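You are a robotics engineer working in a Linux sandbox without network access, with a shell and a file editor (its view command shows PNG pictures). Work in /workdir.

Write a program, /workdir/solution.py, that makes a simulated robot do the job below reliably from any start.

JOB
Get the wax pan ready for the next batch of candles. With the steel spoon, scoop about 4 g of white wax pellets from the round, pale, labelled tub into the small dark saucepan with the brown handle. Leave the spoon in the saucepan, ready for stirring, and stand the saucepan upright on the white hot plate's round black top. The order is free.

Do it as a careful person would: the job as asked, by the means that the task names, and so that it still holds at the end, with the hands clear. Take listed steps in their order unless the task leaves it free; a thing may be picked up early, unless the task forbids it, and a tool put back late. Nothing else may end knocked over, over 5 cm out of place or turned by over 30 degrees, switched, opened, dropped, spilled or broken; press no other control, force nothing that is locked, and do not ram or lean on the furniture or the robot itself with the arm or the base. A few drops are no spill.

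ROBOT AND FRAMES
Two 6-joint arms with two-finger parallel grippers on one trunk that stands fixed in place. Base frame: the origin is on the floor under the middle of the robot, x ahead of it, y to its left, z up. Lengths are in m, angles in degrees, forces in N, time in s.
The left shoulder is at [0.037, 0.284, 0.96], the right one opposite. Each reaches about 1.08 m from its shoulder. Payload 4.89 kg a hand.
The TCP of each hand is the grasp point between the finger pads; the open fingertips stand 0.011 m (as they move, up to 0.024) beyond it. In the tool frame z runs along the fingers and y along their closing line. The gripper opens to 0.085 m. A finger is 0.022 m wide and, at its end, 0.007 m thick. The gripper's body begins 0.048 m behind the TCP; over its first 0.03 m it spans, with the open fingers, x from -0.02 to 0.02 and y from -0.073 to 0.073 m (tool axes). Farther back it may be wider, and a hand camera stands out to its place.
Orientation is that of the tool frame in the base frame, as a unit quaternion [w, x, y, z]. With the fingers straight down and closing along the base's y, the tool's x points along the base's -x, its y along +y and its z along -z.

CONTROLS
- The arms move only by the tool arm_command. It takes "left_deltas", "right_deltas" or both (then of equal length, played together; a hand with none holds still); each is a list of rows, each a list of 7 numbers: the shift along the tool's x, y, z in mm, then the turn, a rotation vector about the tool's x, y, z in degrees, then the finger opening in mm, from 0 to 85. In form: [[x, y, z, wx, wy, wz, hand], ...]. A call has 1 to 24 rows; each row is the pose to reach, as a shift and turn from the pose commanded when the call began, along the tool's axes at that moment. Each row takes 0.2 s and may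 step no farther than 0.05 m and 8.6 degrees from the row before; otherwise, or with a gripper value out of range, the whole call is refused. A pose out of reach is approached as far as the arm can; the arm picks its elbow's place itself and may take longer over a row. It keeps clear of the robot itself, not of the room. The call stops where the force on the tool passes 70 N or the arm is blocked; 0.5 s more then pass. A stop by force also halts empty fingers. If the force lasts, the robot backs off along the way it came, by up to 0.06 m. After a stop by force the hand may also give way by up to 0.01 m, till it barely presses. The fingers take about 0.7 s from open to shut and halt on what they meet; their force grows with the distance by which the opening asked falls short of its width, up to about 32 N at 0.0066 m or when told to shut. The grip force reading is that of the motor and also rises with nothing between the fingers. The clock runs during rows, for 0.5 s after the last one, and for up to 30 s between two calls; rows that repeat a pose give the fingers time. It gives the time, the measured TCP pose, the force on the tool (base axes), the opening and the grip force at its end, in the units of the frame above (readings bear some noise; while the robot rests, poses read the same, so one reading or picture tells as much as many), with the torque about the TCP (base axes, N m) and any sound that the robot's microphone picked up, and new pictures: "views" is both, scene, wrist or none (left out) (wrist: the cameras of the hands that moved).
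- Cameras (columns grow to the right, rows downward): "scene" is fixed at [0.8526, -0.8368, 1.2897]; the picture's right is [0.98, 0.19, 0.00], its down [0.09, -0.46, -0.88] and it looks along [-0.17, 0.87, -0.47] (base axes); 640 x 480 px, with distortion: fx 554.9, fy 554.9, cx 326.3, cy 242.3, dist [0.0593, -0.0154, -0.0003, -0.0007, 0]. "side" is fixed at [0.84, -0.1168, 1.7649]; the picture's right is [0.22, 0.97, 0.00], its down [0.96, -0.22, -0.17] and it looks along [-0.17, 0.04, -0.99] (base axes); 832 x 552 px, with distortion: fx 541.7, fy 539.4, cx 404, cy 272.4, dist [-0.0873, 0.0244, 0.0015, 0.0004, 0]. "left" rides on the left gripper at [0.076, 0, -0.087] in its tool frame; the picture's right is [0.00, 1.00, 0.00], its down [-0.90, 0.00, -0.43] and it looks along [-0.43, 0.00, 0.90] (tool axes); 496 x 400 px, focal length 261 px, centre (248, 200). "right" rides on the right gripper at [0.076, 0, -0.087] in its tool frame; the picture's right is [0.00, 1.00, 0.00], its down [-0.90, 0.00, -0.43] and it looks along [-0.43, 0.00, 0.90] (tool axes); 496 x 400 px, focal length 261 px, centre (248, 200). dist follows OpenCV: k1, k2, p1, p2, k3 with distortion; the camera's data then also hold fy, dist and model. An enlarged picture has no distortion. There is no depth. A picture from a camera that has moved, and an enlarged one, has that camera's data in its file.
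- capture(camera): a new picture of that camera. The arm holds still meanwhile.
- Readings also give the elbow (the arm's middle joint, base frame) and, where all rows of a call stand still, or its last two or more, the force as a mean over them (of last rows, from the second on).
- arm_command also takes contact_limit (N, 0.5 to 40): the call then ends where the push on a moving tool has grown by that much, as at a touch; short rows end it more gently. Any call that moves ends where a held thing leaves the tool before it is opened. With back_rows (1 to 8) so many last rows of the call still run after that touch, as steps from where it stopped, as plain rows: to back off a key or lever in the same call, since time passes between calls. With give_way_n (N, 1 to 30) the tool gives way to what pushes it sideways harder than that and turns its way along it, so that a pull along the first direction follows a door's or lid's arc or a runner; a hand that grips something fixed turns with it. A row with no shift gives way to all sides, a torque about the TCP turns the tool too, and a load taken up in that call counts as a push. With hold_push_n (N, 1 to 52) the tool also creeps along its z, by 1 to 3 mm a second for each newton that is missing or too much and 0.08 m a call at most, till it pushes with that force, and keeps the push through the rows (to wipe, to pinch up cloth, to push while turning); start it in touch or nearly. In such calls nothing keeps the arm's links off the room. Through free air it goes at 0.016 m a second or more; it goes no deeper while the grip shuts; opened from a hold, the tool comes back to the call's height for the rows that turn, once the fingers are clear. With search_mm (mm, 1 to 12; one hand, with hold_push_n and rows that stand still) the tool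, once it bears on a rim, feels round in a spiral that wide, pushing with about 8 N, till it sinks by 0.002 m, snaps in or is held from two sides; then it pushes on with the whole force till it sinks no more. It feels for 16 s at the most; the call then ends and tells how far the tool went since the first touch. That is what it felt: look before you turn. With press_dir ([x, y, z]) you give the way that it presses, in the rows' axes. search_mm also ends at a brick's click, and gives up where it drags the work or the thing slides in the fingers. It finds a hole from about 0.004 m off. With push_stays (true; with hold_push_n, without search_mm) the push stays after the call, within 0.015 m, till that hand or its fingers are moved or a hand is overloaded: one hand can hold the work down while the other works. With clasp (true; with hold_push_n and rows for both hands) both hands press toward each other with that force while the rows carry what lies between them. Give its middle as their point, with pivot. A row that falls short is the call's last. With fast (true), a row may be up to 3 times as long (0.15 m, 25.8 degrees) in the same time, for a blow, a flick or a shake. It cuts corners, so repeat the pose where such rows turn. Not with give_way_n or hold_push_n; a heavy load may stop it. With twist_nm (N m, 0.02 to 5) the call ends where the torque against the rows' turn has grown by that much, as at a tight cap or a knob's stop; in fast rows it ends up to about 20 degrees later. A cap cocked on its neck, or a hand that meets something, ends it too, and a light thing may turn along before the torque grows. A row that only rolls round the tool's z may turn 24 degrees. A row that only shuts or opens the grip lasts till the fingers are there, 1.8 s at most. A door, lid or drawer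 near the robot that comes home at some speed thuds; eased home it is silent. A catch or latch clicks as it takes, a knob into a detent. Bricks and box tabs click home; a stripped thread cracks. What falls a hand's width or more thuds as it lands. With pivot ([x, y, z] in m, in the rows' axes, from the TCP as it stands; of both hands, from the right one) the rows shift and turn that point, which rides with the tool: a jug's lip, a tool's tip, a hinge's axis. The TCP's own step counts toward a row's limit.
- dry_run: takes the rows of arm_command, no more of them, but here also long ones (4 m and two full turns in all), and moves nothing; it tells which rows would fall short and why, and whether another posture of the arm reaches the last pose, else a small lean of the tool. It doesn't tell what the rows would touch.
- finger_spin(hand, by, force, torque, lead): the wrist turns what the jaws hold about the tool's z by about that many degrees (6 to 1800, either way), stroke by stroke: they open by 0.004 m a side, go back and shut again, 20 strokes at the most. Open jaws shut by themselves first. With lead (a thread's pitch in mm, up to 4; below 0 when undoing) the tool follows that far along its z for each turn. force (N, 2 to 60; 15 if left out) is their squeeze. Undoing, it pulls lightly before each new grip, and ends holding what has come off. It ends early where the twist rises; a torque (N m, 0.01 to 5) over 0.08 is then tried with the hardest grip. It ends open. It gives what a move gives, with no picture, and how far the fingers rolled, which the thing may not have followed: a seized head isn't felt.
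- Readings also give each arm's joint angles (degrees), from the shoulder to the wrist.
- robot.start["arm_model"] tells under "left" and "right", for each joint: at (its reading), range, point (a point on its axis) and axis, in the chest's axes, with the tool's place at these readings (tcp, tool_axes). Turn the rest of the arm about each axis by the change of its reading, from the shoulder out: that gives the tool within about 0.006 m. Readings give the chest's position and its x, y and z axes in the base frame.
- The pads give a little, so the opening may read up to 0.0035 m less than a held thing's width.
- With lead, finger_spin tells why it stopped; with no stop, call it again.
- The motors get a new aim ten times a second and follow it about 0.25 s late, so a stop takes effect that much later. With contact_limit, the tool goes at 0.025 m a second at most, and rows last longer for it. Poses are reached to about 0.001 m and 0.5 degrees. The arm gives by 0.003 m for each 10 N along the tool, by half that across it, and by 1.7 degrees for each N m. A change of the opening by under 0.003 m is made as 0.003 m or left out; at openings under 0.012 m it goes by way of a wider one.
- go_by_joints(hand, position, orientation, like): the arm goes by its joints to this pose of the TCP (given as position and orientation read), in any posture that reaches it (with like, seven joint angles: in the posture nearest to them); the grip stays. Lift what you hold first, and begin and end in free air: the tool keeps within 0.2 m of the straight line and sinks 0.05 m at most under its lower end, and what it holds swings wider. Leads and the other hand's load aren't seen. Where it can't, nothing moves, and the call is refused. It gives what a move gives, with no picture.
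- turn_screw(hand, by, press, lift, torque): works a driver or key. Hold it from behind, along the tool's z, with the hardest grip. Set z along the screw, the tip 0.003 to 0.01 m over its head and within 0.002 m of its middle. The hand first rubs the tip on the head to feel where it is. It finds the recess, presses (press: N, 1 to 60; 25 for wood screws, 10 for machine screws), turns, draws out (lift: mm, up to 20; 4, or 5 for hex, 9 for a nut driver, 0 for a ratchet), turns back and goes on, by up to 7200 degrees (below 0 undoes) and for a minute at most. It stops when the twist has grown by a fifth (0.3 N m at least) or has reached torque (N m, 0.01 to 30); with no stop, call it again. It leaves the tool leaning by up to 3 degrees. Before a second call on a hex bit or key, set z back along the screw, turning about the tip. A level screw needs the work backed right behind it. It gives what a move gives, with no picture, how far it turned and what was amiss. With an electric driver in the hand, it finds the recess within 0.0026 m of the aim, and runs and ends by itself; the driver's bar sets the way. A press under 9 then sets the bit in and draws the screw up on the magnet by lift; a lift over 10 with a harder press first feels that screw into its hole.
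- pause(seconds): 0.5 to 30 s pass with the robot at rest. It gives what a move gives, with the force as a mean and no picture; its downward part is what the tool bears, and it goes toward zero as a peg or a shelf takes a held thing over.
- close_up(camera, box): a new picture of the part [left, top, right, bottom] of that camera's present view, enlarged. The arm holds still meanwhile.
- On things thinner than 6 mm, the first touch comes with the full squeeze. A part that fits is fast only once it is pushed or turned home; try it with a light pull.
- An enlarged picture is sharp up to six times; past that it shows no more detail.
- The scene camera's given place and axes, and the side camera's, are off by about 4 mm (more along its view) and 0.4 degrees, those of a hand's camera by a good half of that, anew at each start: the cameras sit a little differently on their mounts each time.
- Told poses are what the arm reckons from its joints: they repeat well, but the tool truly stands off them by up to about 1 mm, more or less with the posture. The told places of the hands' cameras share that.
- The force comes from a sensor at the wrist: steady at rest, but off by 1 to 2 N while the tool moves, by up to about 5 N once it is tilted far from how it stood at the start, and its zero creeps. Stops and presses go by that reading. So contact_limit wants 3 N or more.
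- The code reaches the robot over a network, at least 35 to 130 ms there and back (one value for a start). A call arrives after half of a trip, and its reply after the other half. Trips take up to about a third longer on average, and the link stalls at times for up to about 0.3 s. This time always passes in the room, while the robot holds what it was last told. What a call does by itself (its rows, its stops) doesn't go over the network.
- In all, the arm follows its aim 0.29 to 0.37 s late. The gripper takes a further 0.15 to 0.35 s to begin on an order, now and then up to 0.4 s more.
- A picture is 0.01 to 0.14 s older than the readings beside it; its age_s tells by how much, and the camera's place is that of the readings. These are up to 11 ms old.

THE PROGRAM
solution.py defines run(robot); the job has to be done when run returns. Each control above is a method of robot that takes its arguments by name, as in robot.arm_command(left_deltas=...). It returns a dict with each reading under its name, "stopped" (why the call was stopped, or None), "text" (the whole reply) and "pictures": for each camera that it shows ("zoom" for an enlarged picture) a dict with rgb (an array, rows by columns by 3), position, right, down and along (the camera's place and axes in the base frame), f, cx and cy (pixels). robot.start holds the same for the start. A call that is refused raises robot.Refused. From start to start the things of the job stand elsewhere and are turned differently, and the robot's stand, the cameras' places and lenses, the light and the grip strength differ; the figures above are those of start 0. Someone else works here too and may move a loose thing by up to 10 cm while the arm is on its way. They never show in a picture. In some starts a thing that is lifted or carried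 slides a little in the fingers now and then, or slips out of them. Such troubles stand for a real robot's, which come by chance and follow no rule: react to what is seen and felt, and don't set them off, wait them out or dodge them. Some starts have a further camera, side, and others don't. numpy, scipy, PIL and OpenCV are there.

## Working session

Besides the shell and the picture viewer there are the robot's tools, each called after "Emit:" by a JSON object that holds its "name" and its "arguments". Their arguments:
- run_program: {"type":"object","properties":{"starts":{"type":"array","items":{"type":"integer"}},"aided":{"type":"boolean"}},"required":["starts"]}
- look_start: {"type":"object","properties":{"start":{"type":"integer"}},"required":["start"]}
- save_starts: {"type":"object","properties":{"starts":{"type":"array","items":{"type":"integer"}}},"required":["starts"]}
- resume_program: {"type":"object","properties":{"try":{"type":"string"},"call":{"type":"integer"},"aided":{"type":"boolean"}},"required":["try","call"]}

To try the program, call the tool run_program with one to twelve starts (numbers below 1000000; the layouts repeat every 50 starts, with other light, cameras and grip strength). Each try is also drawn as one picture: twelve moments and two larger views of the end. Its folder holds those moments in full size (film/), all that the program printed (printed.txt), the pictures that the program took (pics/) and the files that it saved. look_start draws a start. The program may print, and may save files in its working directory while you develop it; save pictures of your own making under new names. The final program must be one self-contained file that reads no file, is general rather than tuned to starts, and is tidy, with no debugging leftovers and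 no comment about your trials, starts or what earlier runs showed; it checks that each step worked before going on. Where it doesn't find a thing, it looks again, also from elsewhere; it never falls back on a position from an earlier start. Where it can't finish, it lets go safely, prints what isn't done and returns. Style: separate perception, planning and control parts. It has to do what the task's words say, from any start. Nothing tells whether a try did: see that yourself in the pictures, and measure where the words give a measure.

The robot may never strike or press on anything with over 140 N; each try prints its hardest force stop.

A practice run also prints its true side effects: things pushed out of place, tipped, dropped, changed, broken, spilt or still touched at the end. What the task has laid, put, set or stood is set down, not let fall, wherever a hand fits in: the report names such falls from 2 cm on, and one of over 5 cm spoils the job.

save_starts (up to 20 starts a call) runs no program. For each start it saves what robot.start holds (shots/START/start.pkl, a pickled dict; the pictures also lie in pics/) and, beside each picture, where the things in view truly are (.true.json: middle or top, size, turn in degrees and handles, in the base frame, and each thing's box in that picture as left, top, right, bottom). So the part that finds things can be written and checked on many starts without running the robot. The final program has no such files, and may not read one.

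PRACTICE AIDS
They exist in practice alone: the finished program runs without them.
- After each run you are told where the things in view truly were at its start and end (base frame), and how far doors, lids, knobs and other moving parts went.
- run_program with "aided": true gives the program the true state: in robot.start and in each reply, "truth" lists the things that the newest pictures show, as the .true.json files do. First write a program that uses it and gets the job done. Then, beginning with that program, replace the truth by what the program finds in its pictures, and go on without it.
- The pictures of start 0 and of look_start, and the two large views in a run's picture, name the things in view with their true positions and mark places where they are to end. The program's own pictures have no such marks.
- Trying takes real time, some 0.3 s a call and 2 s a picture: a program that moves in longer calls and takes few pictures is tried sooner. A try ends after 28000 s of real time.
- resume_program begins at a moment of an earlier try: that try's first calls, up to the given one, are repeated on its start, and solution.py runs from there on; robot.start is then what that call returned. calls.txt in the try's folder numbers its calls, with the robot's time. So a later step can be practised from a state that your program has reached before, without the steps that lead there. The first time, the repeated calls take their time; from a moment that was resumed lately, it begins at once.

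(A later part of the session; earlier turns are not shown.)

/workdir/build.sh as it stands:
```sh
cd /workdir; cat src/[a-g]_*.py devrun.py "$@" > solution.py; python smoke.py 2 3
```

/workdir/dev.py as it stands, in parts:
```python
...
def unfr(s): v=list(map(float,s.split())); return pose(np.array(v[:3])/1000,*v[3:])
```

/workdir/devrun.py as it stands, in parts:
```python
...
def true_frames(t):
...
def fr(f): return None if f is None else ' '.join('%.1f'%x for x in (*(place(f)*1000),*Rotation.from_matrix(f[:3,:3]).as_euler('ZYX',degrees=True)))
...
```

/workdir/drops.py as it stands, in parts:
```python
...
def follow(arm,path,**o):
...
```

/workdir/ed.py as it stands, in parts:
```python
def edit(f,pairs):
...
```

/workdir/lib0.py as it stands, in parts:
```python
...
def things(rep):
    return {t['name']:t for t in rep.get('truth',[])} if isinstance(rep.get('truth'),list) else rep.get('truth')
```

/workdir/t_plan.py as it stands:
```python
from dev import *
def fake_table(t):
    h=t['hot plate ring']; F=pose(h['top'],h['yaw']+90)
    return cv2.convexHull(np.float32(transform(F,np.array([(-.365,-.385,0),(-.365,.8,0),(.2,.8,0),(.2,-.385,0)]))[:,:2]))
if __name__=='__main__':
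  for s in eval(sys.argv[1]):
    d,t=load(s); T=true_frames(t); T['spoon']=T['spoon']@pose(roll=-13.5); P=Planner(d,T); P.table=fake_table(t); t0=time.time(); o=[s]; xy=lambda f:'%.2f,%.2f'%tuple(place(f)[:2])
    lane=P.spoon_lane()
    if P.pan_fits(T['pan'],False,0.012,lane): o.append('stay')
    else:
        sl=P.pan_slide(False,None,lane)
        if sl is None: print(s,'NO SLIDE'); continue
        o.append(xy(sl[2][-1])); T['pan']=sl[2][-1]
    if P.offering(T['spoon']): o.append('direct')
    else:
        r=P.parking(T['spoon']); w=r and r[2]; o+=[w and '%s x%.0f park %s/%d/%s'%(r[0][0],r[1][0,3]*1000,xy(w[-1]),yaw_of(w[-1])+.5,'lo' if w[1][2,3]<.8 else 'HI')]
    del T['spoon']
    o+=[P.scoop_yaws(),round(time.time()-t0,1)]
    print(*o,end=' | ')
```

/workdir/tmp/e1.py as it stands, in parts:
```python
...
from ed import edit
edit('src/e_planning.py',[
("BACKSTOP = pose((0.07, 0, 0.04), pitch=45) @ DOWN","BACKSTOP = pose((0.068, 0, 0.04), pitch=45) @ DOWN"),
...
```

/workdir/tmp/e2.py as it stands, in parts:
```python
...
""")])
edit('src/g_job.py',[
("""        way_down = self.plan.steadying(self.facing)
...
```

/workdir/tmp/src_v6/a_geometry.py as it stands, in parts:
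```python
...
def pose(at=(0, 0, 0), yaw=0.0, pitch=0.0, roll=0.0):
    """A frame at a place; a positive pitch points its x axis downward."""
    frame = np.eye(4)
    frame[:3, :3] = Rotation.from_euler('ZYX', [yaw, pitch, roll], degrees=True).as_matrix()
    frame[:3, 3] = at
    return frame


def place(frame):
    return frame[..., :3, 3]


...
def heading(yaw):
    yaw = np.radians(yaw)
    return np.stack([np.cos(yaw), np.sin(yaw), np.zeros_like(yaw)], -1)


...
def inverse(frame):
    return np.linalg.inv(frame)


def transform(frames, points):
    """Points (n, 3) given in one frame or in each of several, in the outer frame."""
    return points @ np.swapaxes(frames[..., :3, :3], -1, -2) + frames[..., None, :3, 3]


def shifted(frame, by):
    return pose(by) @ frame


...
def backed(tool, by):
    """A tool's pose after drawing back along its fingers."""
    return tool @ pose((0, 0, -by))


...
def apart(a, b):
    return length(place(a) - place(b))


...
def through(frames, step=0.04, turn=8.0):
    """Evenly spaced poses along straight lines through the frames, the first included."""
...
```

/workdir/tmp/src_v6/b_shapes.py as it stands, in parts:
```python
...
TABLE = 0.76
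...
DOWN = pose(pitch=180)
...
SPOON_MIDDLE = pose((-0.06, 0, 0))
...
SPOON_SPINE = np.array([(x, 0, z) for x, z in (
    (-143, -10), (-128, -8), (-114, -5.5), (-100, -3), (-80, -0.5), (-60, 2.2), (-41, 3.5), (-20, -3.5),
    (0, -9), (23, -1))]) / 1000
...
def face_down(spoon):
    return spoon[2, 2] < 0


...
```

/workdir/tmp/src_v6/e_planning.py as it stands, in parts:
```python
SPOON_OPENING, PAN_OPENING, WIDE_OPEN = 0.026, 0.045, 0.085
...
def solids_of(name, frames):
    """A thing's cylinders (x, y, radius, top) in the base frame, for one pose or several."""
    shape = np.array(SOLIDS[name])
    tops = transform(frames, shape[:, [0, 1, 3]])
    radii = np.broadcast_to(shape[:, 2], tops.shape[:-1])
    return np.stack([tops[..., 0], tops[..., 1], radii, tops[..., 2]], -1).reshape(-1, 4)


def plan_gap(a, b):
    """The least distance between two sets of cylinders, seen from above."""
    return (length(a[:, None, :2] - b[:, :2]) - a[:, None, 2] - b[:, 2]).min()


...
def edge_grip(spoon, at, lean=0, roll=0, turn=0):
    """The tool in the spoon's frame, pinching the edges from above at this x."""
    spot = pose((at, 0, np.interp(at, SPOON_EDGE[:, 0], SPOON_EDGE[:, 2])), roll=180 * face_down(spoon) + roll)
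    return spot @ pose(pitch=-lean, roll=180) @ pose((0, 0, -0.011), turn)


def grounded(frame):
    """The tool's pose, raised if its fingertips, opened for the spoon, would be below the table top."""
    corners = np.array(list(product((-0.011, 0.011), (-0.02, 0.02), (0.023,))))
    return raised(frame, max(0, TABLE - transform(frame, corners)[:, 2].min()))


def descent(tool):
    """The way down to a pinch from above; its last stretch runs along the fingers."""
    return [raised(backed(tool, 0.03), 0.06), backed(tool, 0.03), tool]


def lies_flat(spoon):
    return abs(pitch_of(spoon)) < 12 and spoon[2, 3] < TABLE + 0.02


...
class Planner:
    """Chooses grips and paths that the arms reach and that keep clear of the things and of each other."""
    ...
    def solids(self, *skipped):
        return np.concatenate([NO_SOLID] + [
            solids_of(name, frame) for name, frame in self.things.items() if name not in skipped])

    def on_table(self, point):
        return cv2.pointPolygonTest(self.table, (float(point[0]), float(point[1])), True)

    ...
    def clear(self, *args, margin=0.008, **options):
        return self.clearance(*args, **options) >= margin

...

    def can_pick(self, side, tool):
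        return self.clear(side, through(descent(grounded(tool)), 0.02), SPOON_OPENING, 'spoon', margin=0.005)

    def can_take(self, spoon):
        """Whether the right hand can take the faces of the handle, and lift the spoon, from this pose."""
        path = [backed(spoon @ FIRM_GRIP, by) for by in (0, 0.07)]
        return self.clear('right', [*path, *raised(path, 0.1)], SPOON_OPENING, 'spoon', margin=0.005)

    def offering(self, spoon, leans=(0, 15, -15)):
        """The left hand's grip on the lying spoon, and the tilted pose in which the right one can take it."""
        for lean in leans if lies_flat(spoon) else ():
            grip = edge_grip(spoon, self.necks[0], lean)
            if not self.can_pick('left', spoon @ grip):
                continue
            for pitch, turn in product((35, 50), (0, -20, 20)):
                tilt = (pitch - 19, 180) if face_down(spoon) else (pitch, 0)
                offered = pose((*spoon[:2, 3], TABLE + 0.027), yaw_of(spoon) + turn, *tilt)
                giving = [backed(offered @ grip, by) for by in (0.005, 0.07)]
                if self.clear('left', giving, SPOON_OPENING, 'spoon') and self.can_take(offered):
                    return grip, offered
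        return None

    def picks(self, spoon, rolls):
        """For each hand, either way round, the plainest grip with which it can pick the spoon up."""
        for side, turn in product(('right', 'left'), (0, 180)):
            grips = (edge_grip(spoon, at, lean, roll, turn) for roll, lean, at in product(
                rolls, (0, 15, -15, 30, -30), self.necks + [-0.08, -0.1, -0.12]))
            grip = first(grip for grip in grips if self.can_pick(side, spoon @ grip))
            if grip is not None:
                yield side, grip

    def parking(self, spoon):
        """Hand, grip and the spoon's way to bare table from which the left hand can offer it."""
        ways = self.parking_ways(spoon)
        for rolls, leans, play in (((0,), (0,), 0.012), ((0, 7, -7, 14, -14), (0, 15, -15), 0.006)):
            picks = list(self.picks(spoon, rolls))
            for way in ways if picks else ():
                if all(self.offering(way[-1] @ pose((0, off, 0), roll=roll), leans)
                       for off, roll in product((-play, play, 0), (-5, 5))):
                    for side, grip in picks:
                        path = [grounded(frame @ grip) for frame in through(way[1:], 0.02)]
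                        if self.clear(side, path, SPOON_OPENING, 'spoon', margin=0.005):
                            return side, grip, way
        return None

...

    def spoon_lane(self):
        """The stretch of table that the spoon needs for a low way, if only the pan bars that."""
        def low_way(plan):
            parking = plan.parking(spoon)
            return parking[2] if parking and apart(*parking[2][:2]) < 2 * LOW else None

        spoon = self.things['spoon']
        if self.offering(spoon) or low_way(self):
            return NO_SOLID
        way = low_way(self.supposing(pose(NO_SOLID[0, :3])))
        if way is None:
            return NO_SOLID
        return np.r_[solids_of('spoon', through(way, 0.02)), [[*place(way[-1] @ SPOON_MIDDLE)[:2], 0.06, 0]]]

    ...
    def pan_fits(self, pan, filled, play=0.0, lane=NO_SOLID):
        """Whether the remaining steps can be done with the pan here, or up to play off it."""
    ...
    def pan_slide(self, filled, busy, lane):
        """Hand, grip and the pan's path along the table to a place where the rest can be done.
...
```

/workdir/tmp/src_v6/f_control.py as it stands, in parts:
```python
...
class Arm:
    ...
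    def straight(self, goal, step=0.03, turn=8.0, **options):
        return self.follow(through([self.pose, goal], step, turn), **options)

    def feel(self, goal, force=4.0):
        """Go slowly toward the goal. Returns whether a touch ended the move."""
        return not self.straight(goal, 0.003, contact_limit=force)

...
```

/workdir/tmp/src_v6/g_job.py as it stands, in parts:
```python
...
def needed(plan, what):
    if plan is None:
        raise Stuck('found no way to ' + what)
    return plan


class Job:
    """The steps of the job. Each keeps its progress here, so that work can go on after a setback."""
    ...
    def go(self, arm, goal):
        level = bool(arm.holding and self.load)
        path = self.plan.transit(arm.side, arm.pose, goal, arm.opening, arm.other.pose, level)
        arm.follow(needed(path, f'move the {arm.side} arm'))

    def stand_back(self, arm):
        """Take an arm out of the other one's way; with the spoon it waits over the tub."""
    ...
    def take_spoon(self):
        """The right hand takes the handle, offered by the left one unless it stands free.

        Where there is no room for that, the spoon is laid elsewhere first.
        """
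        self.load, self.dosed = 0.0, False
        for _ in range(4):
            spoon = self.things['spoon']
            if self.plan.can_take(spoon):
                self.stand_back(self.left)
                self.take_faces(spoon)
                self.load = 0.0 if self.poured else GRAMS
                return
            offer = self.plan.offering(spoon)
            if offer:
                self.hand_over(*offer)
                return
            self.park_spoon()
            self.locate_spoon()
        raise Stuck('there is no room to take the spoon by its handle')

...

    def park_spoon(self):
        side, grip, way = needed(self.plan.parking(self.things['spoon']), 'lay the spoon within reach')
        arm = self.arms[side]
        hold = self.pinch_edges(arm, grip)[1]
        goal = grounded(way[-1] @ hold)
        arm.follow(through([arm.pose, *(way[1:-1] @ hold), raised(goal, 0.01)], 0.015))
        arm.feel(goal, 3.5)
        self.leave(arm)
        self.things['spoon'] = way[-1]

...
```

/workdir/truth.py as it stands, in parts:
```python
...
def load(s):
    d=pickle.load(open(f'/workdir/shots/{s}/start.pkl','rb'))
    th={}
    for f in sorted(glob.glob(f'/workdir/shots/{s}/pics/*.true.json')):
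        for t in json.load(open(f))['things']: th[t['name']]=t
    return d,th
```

```bash
cd /workdir && python - <<'E'
from ed import edit
edit('src/e_planning.py',[(("    def can_pick(self","    def can_take"),'''    def can_pick(self, side, tool):
        """Whether a hand gets down to a pinch, and the table lets its fingertips reach below the spoon's edge."""
        return (apart(tool, grounded(tool)) < 0.0105
                and self.clear(side, through(descent(grounded(tool)), 0.02), SPOON_OPENING, 'spoon', margin=0.005))

'''),
("""            grips = (edge_grip(spoon, at, lean, roll, turn) for roll, lean, at in product(
                rolls, (0, 15, -15, 30, -30), self.necks + [-0.08, -0.1, -0.12]))
""","""            grips = (edge_grip(spoon, at, lean, roll, turn) for roll, lean, at in product(
                rolls, (0, 15, -15, 30, -30, 45, -45), self.necks + [-0.08, -0.1, -0.12, -0.133]))
"""),
("(0, 7, -7, 14, -14)","(0, 7, -7, 14, -14, 21, -21)")])
E
cat > t_mc.py <<'E'
from t_plan import *
import random
random.seed(int(sys.argv[1])); n=bad=0; t0=time.time()
def name(sp,g):
    h=g@pose((0,0,0.011)); t=(sp@g)[:3,2]; return 'x%.0f tilt%.0f r%.0f'%(h[0,3]*1000,np.degrees(np.arccos(-t[2])),1000*apart(sp@g,grounded(sp@g)))
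cases=[(34,unfr('811.1 28.8 764.4 102.1 0.8 -179.9')),(34,unfr('881.4 -8.3 770.3 89.4 0.6 -11.3'))] if sys.argv[1]=='1' else []
while time.time()-t0<float(sys.argv[2]):
    s,sp=cases.pop(0) if cases else (random.randrange(40),None)
    d,t=load(s); T=true_frames(t); T['spoon']=T['spoon']@pose(roll=-13.5); P=Planner(d,T); P.table=fake_table(t)
    lane=P.spoon_lane()
    if not P.pan_fits(T['pan'],False,0.012,lane): T['pan']=P.pan_slide(False,None,lane)[2][-1]
    c=random.choice([place(T['tub'])+(0,-0.06,0),place(T['spoon']@SPOON_MIDDLE)-(0.05,0,0)]); given=sp is not None
    while sp is None:
        fd=random.random()<0.4
        sp=pose((c[0]+random.gauss(0,0.04),c[1]+random.gauss(0,0.05),TABLE+(0.0045 if fd else 0.011)),random.gauss(95,30),0.7,180 if fd else random.choice((-11,11)))@inverse(SPOON_MIDDLE)
        if plan_gap(solids_of('spoon',sp),P.solids('spoon'))<-0.008 or P.on_table(place(sp@SPOON_MIDDLE))<0.01: sp=None
    T['spoon']=sp; n+=1
    if P.offering(sp): continue
    r=P.parking(sp)
    if r is None: bad+=1; print('BAD',s,fr(sp),'gap %.0f'%(1000*plan_gap(solids_of('spoon',sp),P.solids('spoon'))),[(a,name(sp,g)) for a,g in P.picks(sp,(0,7,-7,14,-14,21,-21))],place(T['tub'])[:2].round(2))
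    elif given or place(r[1])[0]<-0.09: print(s,r[0],face_down(sp),name(sp,r[1]),len(r[2]),end='; ')
print(bad,n)
E
(OMP_NUM_THREADS=1 python t_mc.py 1 200 > tmp/a.txt &  OMP_NUM_THREADS=1 python t_mc.py 2 200 > tmp/b.txt; wait); cat tmp/a.txt tmp/b.txt
```

```text
BAD 34 811.1 28.8 764.4 102.1 0.8 -179.9 gap -3 [] [ 0.77 -0.07]
34 right False x-80 tilt46 r9 4; BAD 28 841.3 54.3 770.3 101.1 0.7 -11.0 gap -1 [] [ 0.78 -0.18]
34 right False x-120 tilt11 r10 4; 14 right False x-120 tilt11 r10 5; BAD 32 776.3 -24.8 763.8 82.7 0.7 180.0 gap 40 [('right', 'x-56 tilt1 r10'), ('right', 'x-56 tilt1 r10'), ('left', 'x-56 tilt1 r10'), ('left', 'x-56 tilt1 r10')] [ 0.66 -0.21]
BAD 10 849.6 -155.3 763.8 74.1 0.7 180.0 gap 3 [] [ 0.75 -0.24]
14 right False x-120 tilt11 r10 5; BAD 7 934.0 -56.0 763.8 87.4 0.7 180.0 gap 8 [('right', 'x-133 tilt1 r0'), ('right', 'x-133 tilt1 r0')] [ 0.68 -0.02]
BAD 37 579.5 -253.9 763.8 92.7 0.7 180.0 gap -4 [('right', 'x-133 tilt1 r0'), ('right', 'x-133 tilt1 r0'), ('left', 'x-120 tilt21 r7'), ('left', 'x-120 tilt21 r7')] [ 0.64 -0.31]
BAD 7 818.9 28.5 763.8 147.7 0.7 180.0 gap 9 [] [ 0.68 -0.02]
BAD 28 805.8 29.7 763.8 120.6 0.7 180.0 gap 22 [('right', 'x-120 tilt26 r9'), ('right', 'x-120 tilt26 r9'), ('left', 'x-120 tilt26 r9'), ('left', 'x-120 tilt26 r9')] [ 0.78 -0.18]
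BAD 38 801.7 61.1 763.8 132.2 0.7 180.0 gap 11 [('right', 'x-133 tilt7 r0'), ('right', 'x-133 tilt7 r0'), ('left', 'x-120 tilt21 r7'), ('left', 'x-120 tilt21 r7')] [ 0.68 -0.14]
BAD 30 841.8 1.4 763.8 127.5 0.7 180.0 gap 20 [('right', 'x-100 tilt16 r7'), ('right', 'x-100 tilt16 r7'), ('left', 'x-133 tilt31 r4'), ('left', 'x-133 tilt31 r4')] [ 0.79 -0.13]
11 right False x-133 tilt4 r10 5; BAD 34 797.7 43.4 763.8 111.4 0.7 180.0 gap 3 [] [ 0.77 -0.07]
BAD 0 638.0 -355.9 763.8 122.5 0.7 180.0 gap 35 [('right', 'x-100 tilt1 r4'), ('right', 'x-100 tilt1 r4')] [ 0.75 -0.34]
BAD 13 794.9 -189.3 763.8 131.2 0.7 180.0 gap 41 [('right', 'x-56 tilt1 r10'), ('right', 'x-56 tilt1 r10'), ('left', 'x-100 tilt46 r8'), ('left', 'x-100 tilt46 r8')] [ 0.59 -0.25]
BAD 31 919.3 -152.8 763.8 128.3 0.7 180.0 gap 60 [('right', 'x-80 tilt16 r9'), ('right', 'x-80 tilt16 r9')] [ 0.8  -0.06]
25 right False x-100 tilt11 r7 4; BAD 0 843.1 -301.2 763.8 66.6 0.7 180.0 gap 2 [('right', 'x-133 tilt14 r0'), ('right', 'x-133 tilt14 r0')] [ 0.75 -0.34]
BAD 29 867.1 -87.1 763.8 48.2 0.7 180.0 gap 16 [('right', 'x-120 tilt1 r0'), ('right', 'x-120 tilt1 r0'), ('left', 'x-120 tilt14 r5'), ('left', 'x-120 tilt14 r5')] [ 0.78 -0.06]
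BAD 19 688.8 -322.1 763.8 70.4 0.7 180.0 gap 1 [('right', 'x-133 tilt1 r0'), ('right', 'x-133 tilt1 r0')] [ 0.73 -0.4 ]
BAD 19 808.6 -379.7 763.8 76.8 0.7 180.0 gap -3 [('right', 'x-120 tilt1 r0'), ('right', 'x-120 tilt1 r0')] [ 0.73 -0.4 ]
18 right False x-100 tilt11 r7 4; 7 right False x-100 tilt11 r7 4; BAD 30 712.0 -199.6 763.8 126.2 0.7 180.0 gap 21 [('right', 'x-56 tilt1 r10'), ('right', 'x-56 tilt1 r10'), ('left', 'x-80 tilt16 r9'), ('left', 'x-80 tilt16 r9')] [ 0.79 -0.13]
1 right False x-100 tilt11 r7 5; BAD 6 817.6 -4.5 763.8 122.9 0.7 180.0 gap 57 [('right', 'x-56 tilt1 r10'), ('right', 'x-56 tilt1 r10'), ('left', 'x-80 tilt16 r9'), ('left', 'x-80 tilt16 r9')] [ 0.63 -0.18]
BAD 10 818.0 -68.7 763.8 126.4 0.7 180.0 gap 27 [('right', 'x-100 tilt1 r4'), ('right', 'x-100 tilt1 r4'), ('left', 'x-120 tilt31 r7'), ('left', 'x-120 tilt31 r7')] [ 0.75 -0.24]
BAD 37 573.6 -277.2 763.8 73.9 0.7 180.0 gap -3 [('right', 'x-80 tilt1 r7'), ('right', 'x-80 tilt1 r7'), ('left', 'x-80 tilt7 r9'), ('left', 'x-100 tilt16 r7')] [ 0.64 -0.31]
BAD 0 677.8 -351.0 763.8 117.4 0.7 180.0 gap -5 [('right', 'x-100 tilt1 r4'), ('right', 'x-100 tilt1 r4')] [ 0.75 -0.34]
35 left False x-120 tilt15 r10 4; BAD 38 895.3 -28.2 763.8 89.3 0.7 180.0 gap 15 [('right', 'x-56 tilt1 r10'), ('right', 'x-56 tilt1 r10'), ('left', 'x-120 tilt33 r9'), ('left', 'x-100 tilt31 r10')] [ 0.68 -0.14]
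BAD 0 871.6 -308.0 763.8 66.1 0.7 180.0 gap 30 [('right', 'x-133 tilt1 r0'), ('right', 'x-133 tilt1 r0')] [ 0.75 -0.34]
BAD 25 606.9 -98.1 763.8 110.4 0.7 180.0 gap -7 [] [ 0.69 -0.16]
33 right False x-133 tilt4 r10 4; 13 right False x-120 tilt11 r10 4; BAD 20 677.4 -110.3 763.8 109.6 0.7 180.0 gap 11 [] [ 0.79 -0.2 ]
BAD 24 819.4 89.2 763.8 88.9 0.7 180.0 gap 32 [('right', 'x-56 tilt1 r10'), ('right', 'x-56 tilt1 r10'), ('left', 'x-56 tilt1 r10'), ('left', 'x-56 tilt1 r10')] [ 0.72 -0.11]
BAD 30 916.6 -67.5 763.8 133.5 0.7 180.0 gap 38 [('right', 'x-100 tilt46 r8'), ('right', 'x-100 tilt46 r8')] [ 0.79 -0.13]
BAD 25 744.4 110.3 763.8 130.4 0.7 180.0 gap 56 [('right', 'x-56 tilt1 r10'), ('right', 'x-56 tilt1 r10'), ('left', 'x-56 tilt1 r10'), ('left', 'x-56 tilt1 r10')] [ 0.69 -0.16]
BAD 14 823.2 -181.4 763.8 75.4 0.7 180.0 gap 67 [('right', 'x-56 tilt1 r10'), ('right', 'x-56 tilt1 r10'), ('left', 'x-120 tilt37 r10'), ('left', 'x-120 tilt37 r10')] [ 0.7  -0.02]
24 right False x-120 tilt11 r10 4; 5 right False x-120 tilt11 r10 4; BAD 22 891.3 -117.5 763.8 98.4 0.7 180.0 gap 72 [('right', 'x-56 tilt1 r10'), ('right', 'x-56 tilt1 r10')] [ 0.7  -0.16]
BAD 0 802.3 -59.4 763.8 126.6 0.7 180.0 gap 21 [('right', 'x-133 tilt7 r0'), ('right', 'x-133 tilt7 r0'), ('left', 'x-133 tilt33 r6'), ('left', 'x-133 tilt33 r6')] [ 0.75 -0.34]
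7 right False x-120 tilt11 r10 5; BAD 23 703.0 30.1 763.8 54.2 0.7 180.0 gap -4 [('right', 'x-120 tilt1 r0'), ('right', 'x-120 tilt1 r0'), ('left', 'x-120 tilt1 r0'), ('left', 'x-120 tilt1 r0')] [0.63 0.04]
BAD 31 867.6 -95.1 763.8 71.5 0.7 180.0 gap -6 [('right', 'x-80 tilt1 r7'), ('right', 'x-80 tilt1 r7'), ('left', 'x-120 tilt21 r7'), ('left', 'x-120 tilt21 r7')] [ 0.8  -0.06]
28 right False x-120 tilt4 r8 4; BAD 15 739.3 -360.5 763.8 108.9 0.7 180.0 gap 1 [('right', 'x-56 tilt1 r10'), ('right', 'x-56 tilt1 r10')] [ 0.74 -0.28]
BAD 13 712.0 -149.2 763.8 102.3 0.7 180.0 gap 72 [('right', 'x-56 tilt1 r10'), ('right', 'x-56 tilt1 r10'), ('left', 'x-80 tilt16 r9'), ('left', 'x-80 tilt16 r9')] [ 0.59 -0.25]
BAD 24 610.4 -80.3 763.8 122.0 0.7 180.0 gap 11 [('right', 'x-133 tilt29 r2'), ('right', 'x-133 tilt29 r2'), ('left', 'x-133 tilt21 r4'), ('left', 'x-133 tilt21 r4')] [ 0.72 -0.11]
25 right False x-133 tilt4 r10 5; BAD 24 734.8 -16.3 770.3 126.4 0.7 11.0 gap 2 [] [ 0.72 -0.11]
BAD 23 635.7 -47.7 763.8 47.5 0.7 180.0 gap 8 [('right', 'x-56 tilt1 r10'), ('right', 'x-56 tilt1 r10'), ('left', 'x-56 tilt1 r10'), ('left', 'x-56 tilt1 r10')] [0.63 0.04]
BAD 25 772.6 50.8 763.8 98.6 0.7 180.0 gap 55 [('right', 'x-56 tilt1 r10'), ('right', 'x-56 tilt1 r10'), ('left', 'x-56 tilt1 r10'), ('left', 'x-56 tilt1 r10')] [ 0.69 -0.16]
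BAD 28 794.0 -46.3 763.8 138.3 0.7 180.0 gap 40 [('right', 'x-133 tilt1 r0'), ('right', 'x-133 tilt1 r0')] [ 0.78 -0.18]
BAD 20 872.7 -191.0 763.8 59.3 0.7 180.0 gap -2 [('right', 'x-133 tilt1 r0'), ('right', 'x-133 tilt1 r0')] [ 0.79 -0.2 ]
BAD 31 863.7 -125.4 763.8 57.2 0.7 180.0 gap 9 [('right', 'x-56 tilt1 r10'), ('right', 'x-56 tilt1 r10'), ('left', 'x-120 tilt21 r7'), ('left', 'x-120 tilt21 r7')] [ 0.8  -0.06]
4 right False x-133 tilt4 r10 5; BAD 11 557.6 -271.2 763.8 135.7 0.7 180.0 gap 21 [('right', 'x-100 tilt1 r4'), ('right', 'x-100 tilt1 r4'), ('left', 'x-120 tilt16 r3'), ('left', 'x-133 tilt49 r8')] [ 0.65 -0.23]
BAD 4 680.2 -237.8 763.8 106.2 0.7 180.0 gap 18 [('right', 'x-120 tilt1 r0'), ('right', 'x-120 tilt1 r0')] [ 0.61 -0.3 ]
BAD 30 944.7 -29.4 763.8 49.1 0.7 180.0 gap -5 [('right', 'x-80 tilt1 r7'), ('right', 'x-80 tilt1 r7')] [ 0.79 -0.13]
BAD 38 726.1 -196.8 763.8 102.0 0.7 180.0 gap -7 [('right', 'x-56 tilt1 r10'), ('right', 'x-56 tilt1 r10'), ('left', 'x-120 tilt31 r4')] [ 0.68 -0.14]
BAD 31 898.7 -64.5 763.8 98.4 0.7 180.0 gap -4 [('right', 'x-56 tilt1 r10'), ('right', 'x-56 tilt1 r10')] [ 0.8  -0.06]
BAD 2 761.3 -166.5 763.8 104.2 0.7 180.0 gap 25 [('right', 'x-56 tilt1 r10'), ('right', 'x-56 tilt1 r10'), ('left', 'x-100 tilt46 r8'), ('left', 'x-100 tilt46 r8')] [ 0.7 -0.3]
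BAD 16 826.8 -114.1 763.8 80.2 0.7 180.0 gap 32 [('right', 'x-56 tilt1 r10'), ('right', 'x-56 tilt1 r10'), ('left', 'x-100 tilt46 r8'), ('left', 'x-100 tilt46 r8')] [ 0.67 -0.28]
BAD 6 773.1 66.9 763.8 122.4 0.7 180.0 gap 39 [('right', 'x-56 tilt1 r10'), ('right', 'x-56 tilt1 r10'), ('left', 'x-56 tilt1 r10'), ('left', 'x-56 tilt1 r10')] [ 0.63 -0.18]
36 right False x-120 tilt11 r10 4; BAD 24 768.0 55.4 763.8 104.4 0.7 180.0 gap 20 [('right', 'x-56 tilt1 r10'), ('right', 'x-56 tilt1 r10'), ('left', 'x-56 tilt1 r10'), ('left', 'x-56 tilt1 r10')] [ 0.72 -0.11]
BAD 27 789.2 -65.2 763.8 89.9 0.7 180.0 gap 21 [('right', 'x-56 tilt1 r10'), ('right', 'x-56 tilt1 r10'), ('left', 'x-80 tilt16 r9'), ('left', 'x-80 tilt16 r9')] [ 0.71 -0.25]
BAD 35 864.9 -18.4 763.8 163.4 0.7 180.0 gap 1 [] [ 0.73 -0.26]
BAD 1 694.8 -36.0 763.8 125.8 0.7 180.0 gap 54 [('right', 'x-56 tilt1 r10'), ('right', 'x-56 tilt1 r10'), ('left', 'x-56 tilt1 r10'), ('left', 'x-56 tilt1 r10')] [ 0.77 -0.27]
BAD 1 780.9 -40.1 763.8 61.5 0.7 180.0 gap 23 [('right', 'x-56 tilt1 r10'), ('right', 'x-56 tilt1 r10'), ('left', 'x-56 tilt1 r10'), ('left', 'x-56 tilt1 r10')] [ 0.77 -0.27]
BAD 14 660.8 -94.3 763.8 129.8 0.7 180.0 gap 6 [('right', 'x-56 tilt1 r10'), ('right', 'x-56 tilt1 r10'), ('left', 'x-56 tilt1 r10'), ('left', 'x-56 tilt1 r10')] [ 0.7  -0.02]
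BAD 25 752.1 -89.4 763.8 97.6 0.7 180.0 gap 1 [('right', 'x-133 tilt1 r0'), ('right', 'x-133 tilt1 r0')] [ 0.69 -0.16]
5 right False x-120 tilt11 r10 5; BAD 21 713.9 -181.2 763.8 138.4 0.7 180.0 gap 2 [('right', 'x-56 tilt1 r10'), ('right', 'x-56 tilt1 r10'), ('left', 'x-80 tilt16 r9'), ('left', 'x-100 tilt31 r10')] [ 0.71 -0.36]
BAD 11 829.3 -111.9 763.8 80.8 0.7 180.0 gap 26 [('right', 'x-56 tilt1 r10'), ('right', 'x-56 tilt1 r10'), ('left', 'x-120 tilt31 r7'), ('left', 'x-120 tilt46 r5')] [ 0.65 -0.23]
BAD 22 817.6 -10.5 763.8 113.9 0.7 180.0 gap 31 [('right', 'x-56 tilt1 r10'), ('right', 'x-56 tilt1 r10'), ('left', 'x-80 tilt16 r9'), ('left', 'x-80 tilt16 r9')] [ 0.7  -0.16]
21 right False x-133 tilt4 r10 4; BAD 8 738.6 -167.0 763.8 88.4 0.7 180.0 gap -2 [('right', 'x-56 tilt1 r10'), ('right', 'x-56 tilt1 r10'), ('left', 'x-120 tilt17 r5'), ('left', 'x-80 tilt16 r9')] [ 0.71 -0.09]
31 right False x-100 tilt11 r7 4; BAD 2 823.5 -259.3 763.8 100.5 0.7 180.0 gap 50 [('right', 'x-56 tilt1 r10'), ('right', 'x-56 tilt1 r10')] [ 0.7 -0.3]
BAD 23 696.8 -67.3 763.8 66.3 0.7 180.0 gap 48 [('right', 'x-56 tilt1 r10'), ('right', 'x-56 tilt1 r10'), ('left', 'x-56 tilt1 r10'), ('left', 'x-56 tilt1 r10')] [0.63 0.04]
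33 right False x-100 tilt11 r7 4; 6 right False x-120 tilt15 r10 4; BAD 26 622.9 -224.9 763.8 120.2 0.7 180.0 gap 2 [('right', 'x-133 tilt1 r0'), ('right', 'x-133 tilt1 r0'), ('left', 'x-120 tilt26 r9'), ('left', 'x-120 tilt26 r9')] [ 0.71 -0.23]
66 176
3 right False x-100 tilt11 r7 4; BAD 17 684.9 -223.9 763.8 -177.3 0.7 180.0 gap 38 [('right', 'x-133 tilt1 r0'), ('right', 'x-133 tilt20 r5')] [ 0.76 -0.12]
9 right False x-120 tilt15 r10 4; BAD 30 706.3 -246.7 763.8 147.3 0.7 180.0 gap 61 [('right', 'x-56 tilt1 r10'), ('right', 'x-56 tilt1 r10'), ('left', 'x-100 tilt31 r8'), ('left', 'x-120 tilt46 r7')] [ 0.79 -0.13]
BAD 16 595.5 -346.5 763.8 159.2 0.7 180.0 gap 18 [('right', 'x-120 tilt1 r0'), ('right', 'x-120 tilt1 r0')] [ 0.67 -0.28]
33 right False x-120 tilt11 r10 4; BAD 4 672.8 -78.3 763.8 138.1 0.7 180.0 gap 138 [('right', 'x-56 tilt1 r10'), ('right', 'x-56 tilt1 r10'), ('left', 'x-56 tilt1 r10'), ('left', 'x-56 tilt1 r10')] [ 0.61 -0.3 ]
14 right False x-100 tilt11 r7 5; BAD 17 835.5 -134.4 763.8 42.4 0.7 180.0 gap -1 [('right', 'x-120 tilt1 r0'), ('right', 'x-120 tilt1 r0'), ('left', 'x-120 tilt7 r3'), ('left', 'x-120 tilt7 r3')] [ 0.76 -0.12]
BAD 29 856.9 7.9 763.8 128.0 0.7 180.0 gap 23 [('right', 'x-100 tilt31 r8'), ('right', 'x-100 tilt31 r8'), ('left', 'x-80 tilt16 r9'), ('left', 'x-80 tilt16 r9')] [ 0.78 -0.06]
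BAD 0 862.0 -189.0 763.8 107.7 0.7 180.0 gap 58 [('right', 'x-56 tilt1 r10'), ('right', 'x-56 tilt1 r10')] [ 0.75 -0.34]
BAD 16 814.3 -219.2 763.8 77.9 0.7 180.0 gap 62 [('right', 'x-56 tilt1 r10'), ('right', 'x-56 tilt1 r10')] [ 0.67 -0.28]
BAD 5 655.6 -131.1 763.8 83.9 0.7 180.0 gap 20 [('right', 'x-56 tilt1 r10'), ('right', 'x-56 tilt1 r10'), ('left', 'x-56 tilt1 r10'), ('left', 'x-56 tilt1 r10')] [ 0.68 -0.04]
BAD 32 754.0 -236.1 763.8 68.9 0.7 180.0 gap 15 [('right', 'x-80 tilt1 r7'), ('right', 'x-80 tilt1 r7')] [ 0.66 -0.21]
BAD 31 792.7 -134.8 763.8 131.8 0.7 180.0 gap -4 [('right', 'x-56 tilt1 r10'), ('right', 'x-56 tilt1 r10')] [ 0.8  -0.06]
BAD 3 725.8 -252.7 763.8 34.4 0.7 180.0 gap -5 [] [ 0.61 -0.26]
34 right False x-120 tilt15 r10 4; 15 right False x-120 tilt11 r10 4; BAD 32 577.6 -274.3 770.3 174.7 0.7 11.0 gap 3 [] [ 0.66 -0.21]
BAD 18 521.8 -322.9 763.8 144.6 0.7 180.0 gap 24 [('right', 'x-80 tilt1 r7'), ('right', 'x-80 tilt1 r7'), ('left', 'x-100 tilt16 r7'), ('left', 'x-100 tilt16 r7')] [ 0.6  -0.26]
BAD 33 741.3 -264.0 763.8 83.6 0.7 180.0 gap -2 [] [ 0.8  -0.36]
15 right False x-100 tilt11 r7 4; BAD 15 666.3 -301.8 763.8 86.2 0.7 180.0 gap -8 [('right', 'x-56 tilt1 r10'), ('right', 'x-56 tilt1 r10'), ('left', 'x-133 tilt37 r8'), ('left', 'x-120 tilt33 r9')] [ 0.74 -0.28]
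BAD 22 640.0 -209.8 763.8 106.9 0.7 180.0 gap -1 [('right', 'x-56 tilt1 r10'), ('right', 'x-56 tilt1 r10'), ('left', 'x-120 tilt16 r3'), ('left', 'x-80 tilt16 r9')] [ 0.7  -0.16]
BAD 27 823.8 52.4 763.8 148.2 0.7 -180.0 gap 1 [] [ 0.71 -0.25]
BAD 39 557.2 -315.3 770.3 136.7 0.7 11.0 gap -2 [] [ 0.65 -0.31]
BAD 36 894.9 -240.1 763.8 17.7 0.7 180.0 gap 39 [('right', 'x-56 tilt1 r10'), ('right', 'x-56 tilt1 r10'), ('left', 'x-120 tilt25 r9')] [ 0.61 -0.3 ]
BAD 19 841.2 -173.8 763.8 91.0 0.7 180.0 gap 31 [('right', 'x-56 tilt1 r10'), ('right', 'x-56 tilt1 r10')] [ 0.73 -0.4 ]
BAD 14 807.7 -217.4 763.8 148.4 0.7 180.0 gap 102 [('right', 'x-56 tilt1 r10'), ('right', 'x-56 tilt1 r10')] [ 0.7  -0.02]
39 right False x-120 tilt11 r10 4; BAD 17 820.1 -166.3 763.8 24.5 0.7 180.0 gap -0 [('right', 'x-120 tilt1 r0'), ('right', 'x-120 tilt1 r0'), ('left', 'x-100 tilt14 r6'), ('left', 'x-100 tilt14 r6')] [ 0.76 -0.12]
BAD 25 644.8 -60.5 763.8 65.8 0.7 180.0 gap 17 [('right', 'x-120 tilt14 r3'), ('right', 'x-120 tilt14 r3'), ('left', 'x-120 tilt14 r3'), ('left', 'x-120 tilt14 r3')] [ 0.69 -0.16]
BAD 30 883.0 -4.7 763.8 84.4 0.7 180.0 gap -4 [('right', 'x-56 tilt1 r10'), ('right', 'x-56 tilt1 r10')] [ 0.79 -0.13]
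BAD 33 883.1 -325.7 770.3 58.0 0.7 11.0 gap -8 [] [ 0.8  -0.36]
BAD 15 718.6 -359.5 763.8 115.0 0.7 -180.0 gap 1 [('right', 'x-56 tilt1 r10'), ('right', 'x-56 tilt1 r10')] [ 0.74 -0.28]
BAD 8 720.2 -171.8 763.8 126.7 0.7 180.0 gap -1 [('right', 'x-56 tilt1 r10'), ('right', 'x-56 tilt1 r10'), ('left', 'x-133 tilt37 r8'), ('left', 'x-80 tilt16 r9')] [ 0.71 -0.09]
BAD 37 573.0 -285.0 763.8 68.7 0.7 180.0 gap -5 [('right', 'x-80 tilt1 r7'), ('right', 'x-80 tilt1 r7'), ('left', 'x-80 tilt7 r9'), ('left', 'x-100 tilt16 r7')] [ 0.64 -0.31]
BAD 16 832.9 -198.2 763.8 154.3 0.7 180.0 gap 73 [('right', 'x-56 tilt1 r10'), ('right', 'x-56 tilt1 r10')] [ 0.67 -0.28]
BAD 19 680.6 -329.8 763.8 76.3 0.7 180.0 gap 1 [('right', 'x-133 tilt1 r0'), ('right', 'x-133 tilt1 r0')] [ 0.73 -0.4 ]
BAD 15 840.6 -191.0 763.8 99.7 0.7 180.0 gap 16 [('right', 'x-100 tilt1 r4'), ('right', 'x-100 tilt1 r4')] [ 0.74 -0.28]
27 right False x-133 tilt4 r10 5; BAD 11 792.6 -194.7 763.8 136.0 0.7 180.0 gap 67 [('right', 'x-56 tilt1 r10'), ('right', 'x-56 tilt1 r10')] [ 0.65 -0.23]
BAD 10 804.0 -59.4 763.8 93.8 0.7 180.0 gap 3 [('right', 'x-56 tilt1 r10'), ('right', 'x-56 tilt1 r10'), ('left', 'x-80 tilt16 r9'), ('left', 'x-80 tilt16 r9')] [ 0.75 -0.24]
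BAD 8 620.1 -105.9 770.3 143.3 0.7 11.0 gap -1 [] [ 0.71 -0.09]
21 right False x-133 tilt4 r10 4; BAD 0 909.4 -242.2 763.8 124.7 0.7 180.0 gap 84 [('right', 'x-56 tilt1 r10'), ('right', 'x-56 tilt1 r10')] [ 0.75 -0.34]
BAD 18 778.5 -227.4 763.8 83.1 0.7 -180.0 gap 57 [('right', 'x-56 tilt1 r10'), ('right', 'x-56 tilt1 r10'), ('left', 'x-120 tilt37 r10'), ('left', 'x-120 tilt37 r10')] [ 0.6  -0.26]
BAD 18 541.5 -319.8 763.8 134.2 0.7 180.0 gap 7 [('right', 'x-80 tilt1 r7'), ('right', 'x-80 tilt1 r7'), ('left', 'x-80 tilt16 r9')] [ 0.6  -0.26]
3 right False x-120 tilt11 r10 4; BAD 16 601.4 -306.7 763.8 122.4 0.7 180.0 gap -8 [('right', 'x-100 tilt1 r4'), ('right', 'x-100 tilt1 r4'), ('left', 'x-120 tilt37 r10'), ('left', 'x-120 tilt37 r10')] [ 0.67 -0.28]
BAD 35 817.9 -25.4 763.8 105.6 0.7 180.0 gap 34 [('right', 'x-56 tilt1 r10'), ('right', 'x-56 tilt1 r10'), ('left', 'x-80 tilt16 r9'), ('left', 'x-80 tilt16 r9')] [ 0.73 -0.26]
BAD 4 692.8 -238.3 763.8 84.0 0.7 180.0 gap 11 [('right', 'x-133 tilt14 r0'), ('right', 'x-133 tilt14 r0')] [ 0.61 -0.3 ]
BAD 32 761.1 -36.8 763.8 70.1 0.7 180.0 gap -0 [('right', 'x-56 tilt1 r10'), ('right', 'x-56 tilt1 r10'), ('left', 'x-56 tilt1 r10'), ('left', 'x-56 tilt1 r10')] [ 0.66 -0.21]
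BAD 27 629.4 -226.4 763.8 114.5 0.7 180.0 gap -0 [('right', 'x-133 tilt1 r0'), ('right', 'x-133 tilt1 r0'), ('left', 'x-133 tilt21 r5'), ('left', 'x-133 tilt21 r5')] [ 0.71 -0.25]
BAD 20 856.0 -15.4 763.8 119.7 0.7 180.0 gap 46 [('right', 'x-56 tilt1 r10'), ('right', 'x-56 tilt1 r10'), ('left', 'x-100 tilt31 r8'), ('left', 'x-100 tilt31 r8')] [ 0.79 -0.2 ]
BAD 0 847.9 -85.4 763.8 110.9 0.7 180.0 gap 4 [('right', 'x-100 tilt1 r4'), ('right', 'x-100 tilt1 r4'), ('left', 'x-120 tilt33 r9'), ('left', 'x-120 tilt33 r9')] [ 0.75 -0.34]
BAD 20 950.5 -32.8 763.8 72.2 0.7 180.0 gap 13 [('right', 'x-120 tilt1 r0'), ('right', 'x-120 tilt1 r0')] [ 0.79 -0.2 ]
BAD 9 782.8 -231.3 763.8 92.4 0.7 180.0 gap 86 [('right', 'x-56 tilt1 r10'), ('right', 'x-56 tilt1 r10')] [ 0.62 -0.1 ]
BAD 15 817.7 -202.5 763.8 104.5 0.7 180.0 gap 33 [('right', 'x-120 tilt1 r0'), ('right', 'x-120 tilt1 r0')] [ 0.74 -0.28]
BAD 22 763.6 -116.2 763.8 176.4 0.7 180.0 gap -3 [('right', 'x-56 tilt1 r10'), ('right', 'x-56 tilt1 r10'), ('left', 'x-120 tilt21 r7'), ('left', 'x-80 tilt16 r9')] [ 0.7  -0.16]
BAD 0 884.8 -181.1 763.8 70.2 0.7 180.0 gap 22 [('right', 'x-56 tilt1 r10'), ('right', 'x-56 tilt1 r10')] [ 0.75 -0.34]
BAD 31 890.1 -103.3 763.8 68.1 0.7 180.0 gap 17 [('right', 'x-56 tilt1 r10'), ('right', 'x-56 tilt1 r10')] [ 0.8  -0.06]
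BAD 36 544.5 -337.9 763.8 150.3 0.7 180.0 gap -5 [('right', 'x-120 tilt1 r0'), ('right', 'x-120 tilt1 r0')] [ 0.61 -0.3 ]
BAD 18 670.0 -321.6 763.8 57.4 0.7 180.0 gap 15 [('right', 'x-56 tilt1 r10'), ('right', 'x-56 tilt1 r10'), ('left', 'x-120 tilt26 r9')] [ 0.6  -0.26]
17 right False x-120 tilt11 r10 4; BAD 17 780.9 34.9 763.8 137.3 0.7 180.0 gap 58 [('right', 'x-56 tilt1 r10'), ('right', 'x-56 tilt1 r10'), ('left', 'x-56 tilt1 r10'), ('left', 'x-56 tilt1 r10')] [ 0.76 -0.12]
BAD 30 862.3 15.9 763.8 94.0 0.7 180.0 gap -5 [('right', 'x-56 tilt1 r10'), ('right', 'x-56 tilt1 r10'), ('left', 'x-80 tilt16 r9')] [ 0.79 -0.13]
BAD 2 598.1 -213.1 763.8 103.8 0.7 180.0 gap 12 [] [ 0.7 -0.3]
BAD 26 781.9 -237.1 763.8 71.5 0.7 180.0 gap -6 [('right', 'x-100 tilt1 r4'), ('right', 'x-100 tilt1 r4')] [ 0.71 -0.23]
BAD 23 700.2 -5.2 763.8 17.8 0.7 180.0 gap -2 [('right', 'x-120 tilt45 r7'), ('right', 'x-133 tilt1 r0'), ('left', 'x-133 tilt1 r0'), ('left', 'x-133 tilt1 r0')] [0.63 0.04]
BAD 21 649.9 -298.5 763.8 63.2 0.7 180.0 gap 5 [('right', 'x-100 tilt1 r4'), ('right', 'x-100 tilt1 r4'), ('left', 'x-120 tilt21 r7'), ('left', 'x-120 tilt21 r7')] [ 0.71 -0.36]
BAD 36 792.0 -158.0 763.8 115.3 0.7 180.0 gap 41 [('right', 'x-56 tilt1 r10'), ('right', 'x-56 tilt1 r10'), ('left', 'x-100 tilt31 r8'), ('left', 'x-100 tilt31 r8')] [ 0.61 -0.3 ]
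BAD 22 663.9 -249.5 763.8 72.9 0.7 180.0 gap 20 [('right', 'x-56 tilt1 r10'), ('right', 'x-56 tilt1 r10'), ('left', 'x-133 tilt31 r2'), ('left', 'x-80 tilt16 r9')] [ 0.7  -0.16]
BAD 15 845.3 -172.5 763.8 80.3 0.7 180.0 gap -1 [('right', 'x-56 tilt1 r10'), ('right', 'x-56 tilt1 r10')] [ 0.74 -0.28]
BAD 18 742.4 -113.5 763.8 139.2 0.7 180.0 gap 1 [] [ 0.6  -0.26]
BAD 25 571.0 -117.6 763.8 129.4 0.7 180.0 gap 2 [] [ 0.69 -0.16]
BAD 35 839.2 -254.5 770.3 39.8 0.7 -11.0 gap 0 [] [ 0.73 -0.26]
BAD 2 604.2 -312.2 763.8 126.7 0.7 180.0 gap 16 [('right', 'x-120 tilt1 r0'), ('right', 'x-120 tilt1 r0')] [ 0.7 -0.3]
BAD 29 906.9 32.1 763.8 56.0 0.7 180.0 gap -7 [] [ 0.78 -0.06]
33 right False x-133 tilt4 r10 4; 19 right False x-120 tilt11 r10 4; BAD 25 609.7 -188.5 763.8 136.0 0.7 180.0 gap 9 [('right', 'x-120 tilt1 r0'), ('right', 'x-120 tilt1 r0'), ('left', 'x-133 tilt16 r0'), ('left', 'x-133 tilt33 r6')] [ 0.69 -0.16]
BAD 8 878.0 51.7 763.8 90.4 0.7 180.0 gap 6 [('right', 'x-100 tilt1 r4'), ('right', 'x-100 tilt1 r4'), ('left', 'x-80 tilt16 r9'), ('left', 'x-80 tilt16 r9')] [ 0.71 -0.09]
12 right False x-100 tilt11 r7 4; BAD 20 693.1 -156.1 770.3 117.8 0.7 11.0 gap -0 [] [ 0.79 -0.2 ]
BAD 4 794.5 -97.3 763.8 125.4 0.7 180.0 gap 65 [('right', 'x-56 tilt1 r10'), ('right', 'x-56 tilt1 r10'), ('left', 'x-80 tilt16 r9'), ('left', 'x-80 tilt16 r9')] [ 0.61 -0.3 ]
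BAD 24 845.2 8.8 763.8 96.4 0.7 180.0 gap 67 [('right', 'x-56 tilt1 r10'), ('right', 'x-56 tilt1 r10'), ('left', 'x-80 tilt16 r9'), ('left', 'x-80 tilt16 r9')] [ 0.72 -0.11]
2 right False x-100 tilt11 r7 4; 10 right False x-100 tilt11 r7 4; 25 right False x-120 tilt11 r10 4; BAD 35 654.3 -216.8 763.8 107.5 0.7 180.0 gap -7 [('right', 'x-133 tilt14 r0'), ('right', 'x-133 tilt14 r0')] [ 0.73 -0.26]
5 right False x-100 tilt11 r7 5; BAD 15 696.6 -132.7 763.8 132.5 0.7 -180.0 gap 4 [('right', 'x-56 tilt1 r10'), ('right', 'x-56 tilt1 r10'), ('left', 'x-56 tilt1 r10'), ('left', 'x-56 tilt1 r10')] [ 0.74 -0.28]
BAD 5 639.0 -119.0 763.8 88.5 0.7 180.0 gap 14 [('right', 'x-56 tilt1 r10'), ('right', 'x-56 tilt1 r10'), ('left', 'x-56 tilt1 r10'), ('left', 'x-56 tilt1 r10')] [ 0.68 -0.04]
BAD 8 866.6 78.3 763.8 79.1 0.7 180.0 gap -1 [('right', 'x-80 tilt1 r7'), ('right', 'x-80 tilt1 r7'), ('left', 'x-56 tilt1 r10'), ('left', 'x-56 tilt1 r10')] [ 0.71 -0.09]
BAD 24 814.3 117.0 763.8 96.2 0.7 180.0 gap 12 [('right', 'x-80 tilt1 r7'), ('right', 'x-80 tilt1 r7'), ('left', 'x-56 tilt1 r10'), ('left', 'x-56 tilt1 r10')] [ 0.72 -0.11]
77 162
```

```bash
cd /workdir && python - <<'E'
from ed import edit
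edit('src/e_planning.py',[("< 0.0105\n","< 0.0102\n"),
("rolls, (0, 15, -15, 30, -30, 45, -45), self.necks + [-0.08, -0.1, -0.12, -0.133]))","rolls, (0, 15, -15, 30, -30), self.pinch_spots(spoon)))"),
("(0, 7, -7, 14, -14, 21, -21)","(0, 7, -7, 14, -14)"),
("    def can_pick(self",'''    def pinch_spots(self, spoon):
        """Where along the spoon its edges can be pinched, best first; face down, its neck lies too low."""
        return ([-0.074] if face_down(spoon) else self.necks + [-0.08]) + [-0.1, -0.12]

    def can_pick(self'''),
("grip = edge_grip(spoon, self.necks[0], lean)","grip = edge_grip(spoon, self.pinch_spots(spoon)[0], lean)"),
("    def spoon_lane(self):",'''    def dragging(self, spoon):
        """Hand, pose and shift with which shut fingertips draw a hemmed-in spoon away from what it lies against."""
        def room(shift):
            shape = solids_of('spoon', shifted(spoon, shift))
            return min(plan_gap(shape, self.solids('spoon')), *map(self.on_table, shape[:-3]))

        shift = max(0.04 * heading(np.arange(0, 360, 30)), key=room)
        spots = transform(spoon, SPOON_SPINE[[5, 6, 4, 8]]) if lies_flat(spoon) else ()
        for lean, spot, side, yaw in product((0, 15, 30), spots, ('right', 'left'), range(0, 360, 30)):
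            tool = backed(pose(spot, yaw, lean) @ DOWN, 0.025)
            if self.clear(side, descent(tool) + descent(shifted(tool, shift)), 0, 'spoon', margin=0.005):
                return side, tool, shift
        return None

    def spoon_lane(self):'''),
])
edit('src/g_job.py',[("for _ in range(4):\n            spoon","for _ in range(6):\n            spoon"),
("            self.park_spoon()\n","""            parking = self.plan.parking(spoon)
            if parking:
                self.park_spoon(*parking)
            else:
                self.drag_spoon(*needed(self.plan.dragging(spoon), 'get hold of the spoon'))
"""),
("""    def park_spoon(self):
        side, grip, way = needed(self.plan.parking(self.things['spoon']), 'lay the spoon within reach')
""",'''    def drag_spoon(self, side, tool, shift):
        arm = self.arms[side]
        self.stand_back(arm.other)
        arm.opening = 0
        self.go(arm, descent(tool)[0])
        arm.follow(through([*descent(tool)[:2], backed(tool, 0.015)], 0.02))
        arm.feel(backed(tool, -0.008), 3.5)
        arm.straight(shifted(arm.pose, shift), 0.005)
        arm.follow(through(descent(arm.pose)[::-1], 0.02))
        self.things['spoon'] = shifted(self.things['spoon'], shift)

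    def park_spoon(self, side, grip, way):
''')])
edit('t_mc.py',[(("    if r is None: bad+=1","print(bad,n)"),"""    if r is None:
        g=P.dragging(sp); drag+=1
        if g is None: bad+=1; print('BAD',s,fr(sp))
        elif not P.parking(shifted(sp,g[2])): print('still',s,fr(sp),len(list(P.picks(sp,(0,7,-7,14,-14)))))
    if given: print(s,r and name(sp,r[1]),r is None and g and (g[0],fr(g[1]),g[2].round(3)))
"""),("n=bad=0","n=bad=drag=0"),("print(bad,n)","print(bad,drag,n)")])
E
(OMP_NUM_THREADS=1 python t_mc.py 1 150 > tmp/a.txt &  OMP_NUM_THREADS=1 python t_mc.py 2 150 > tmp/b.txt; wait); head -12 tmp/a.txt; tail -n 1 tmp/a.txt; tail -n 8 tmp/b.txt
```

```text
34 None ('right', '819.7 -11.3 786.5 -120.0 0.0 -180.0', array([ 0.035, -0.02 ,  0.   ]))
34 x-120 tilt4 r8 False
still 28 805.8 29.7 763.8 120.6 0.7 180.0 0
still 8 878.7 -30.5 770.3 56.9 0.7 11.0 2
0 11 128
0 11 128
0 12 116
```

```bash
cd /workdir && cat > stop1.py <<'E'

def scoop(j): print('reached scoop'); raise SystemExit
Job.scoop=scoop
m2=main
def main(r):
    try: m2(r)
    except SystemExit: pass
E
sh build.sh stop1.py; sed -n 70,75p runs/035_start34/calls.txt | cut -c1-100
```

```text
2 reached scoop
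     83 44 sc
70 145.3 s arm_command
71 145.3 s capture
72 147.0 s arm_command
73 147.1 s capture
```

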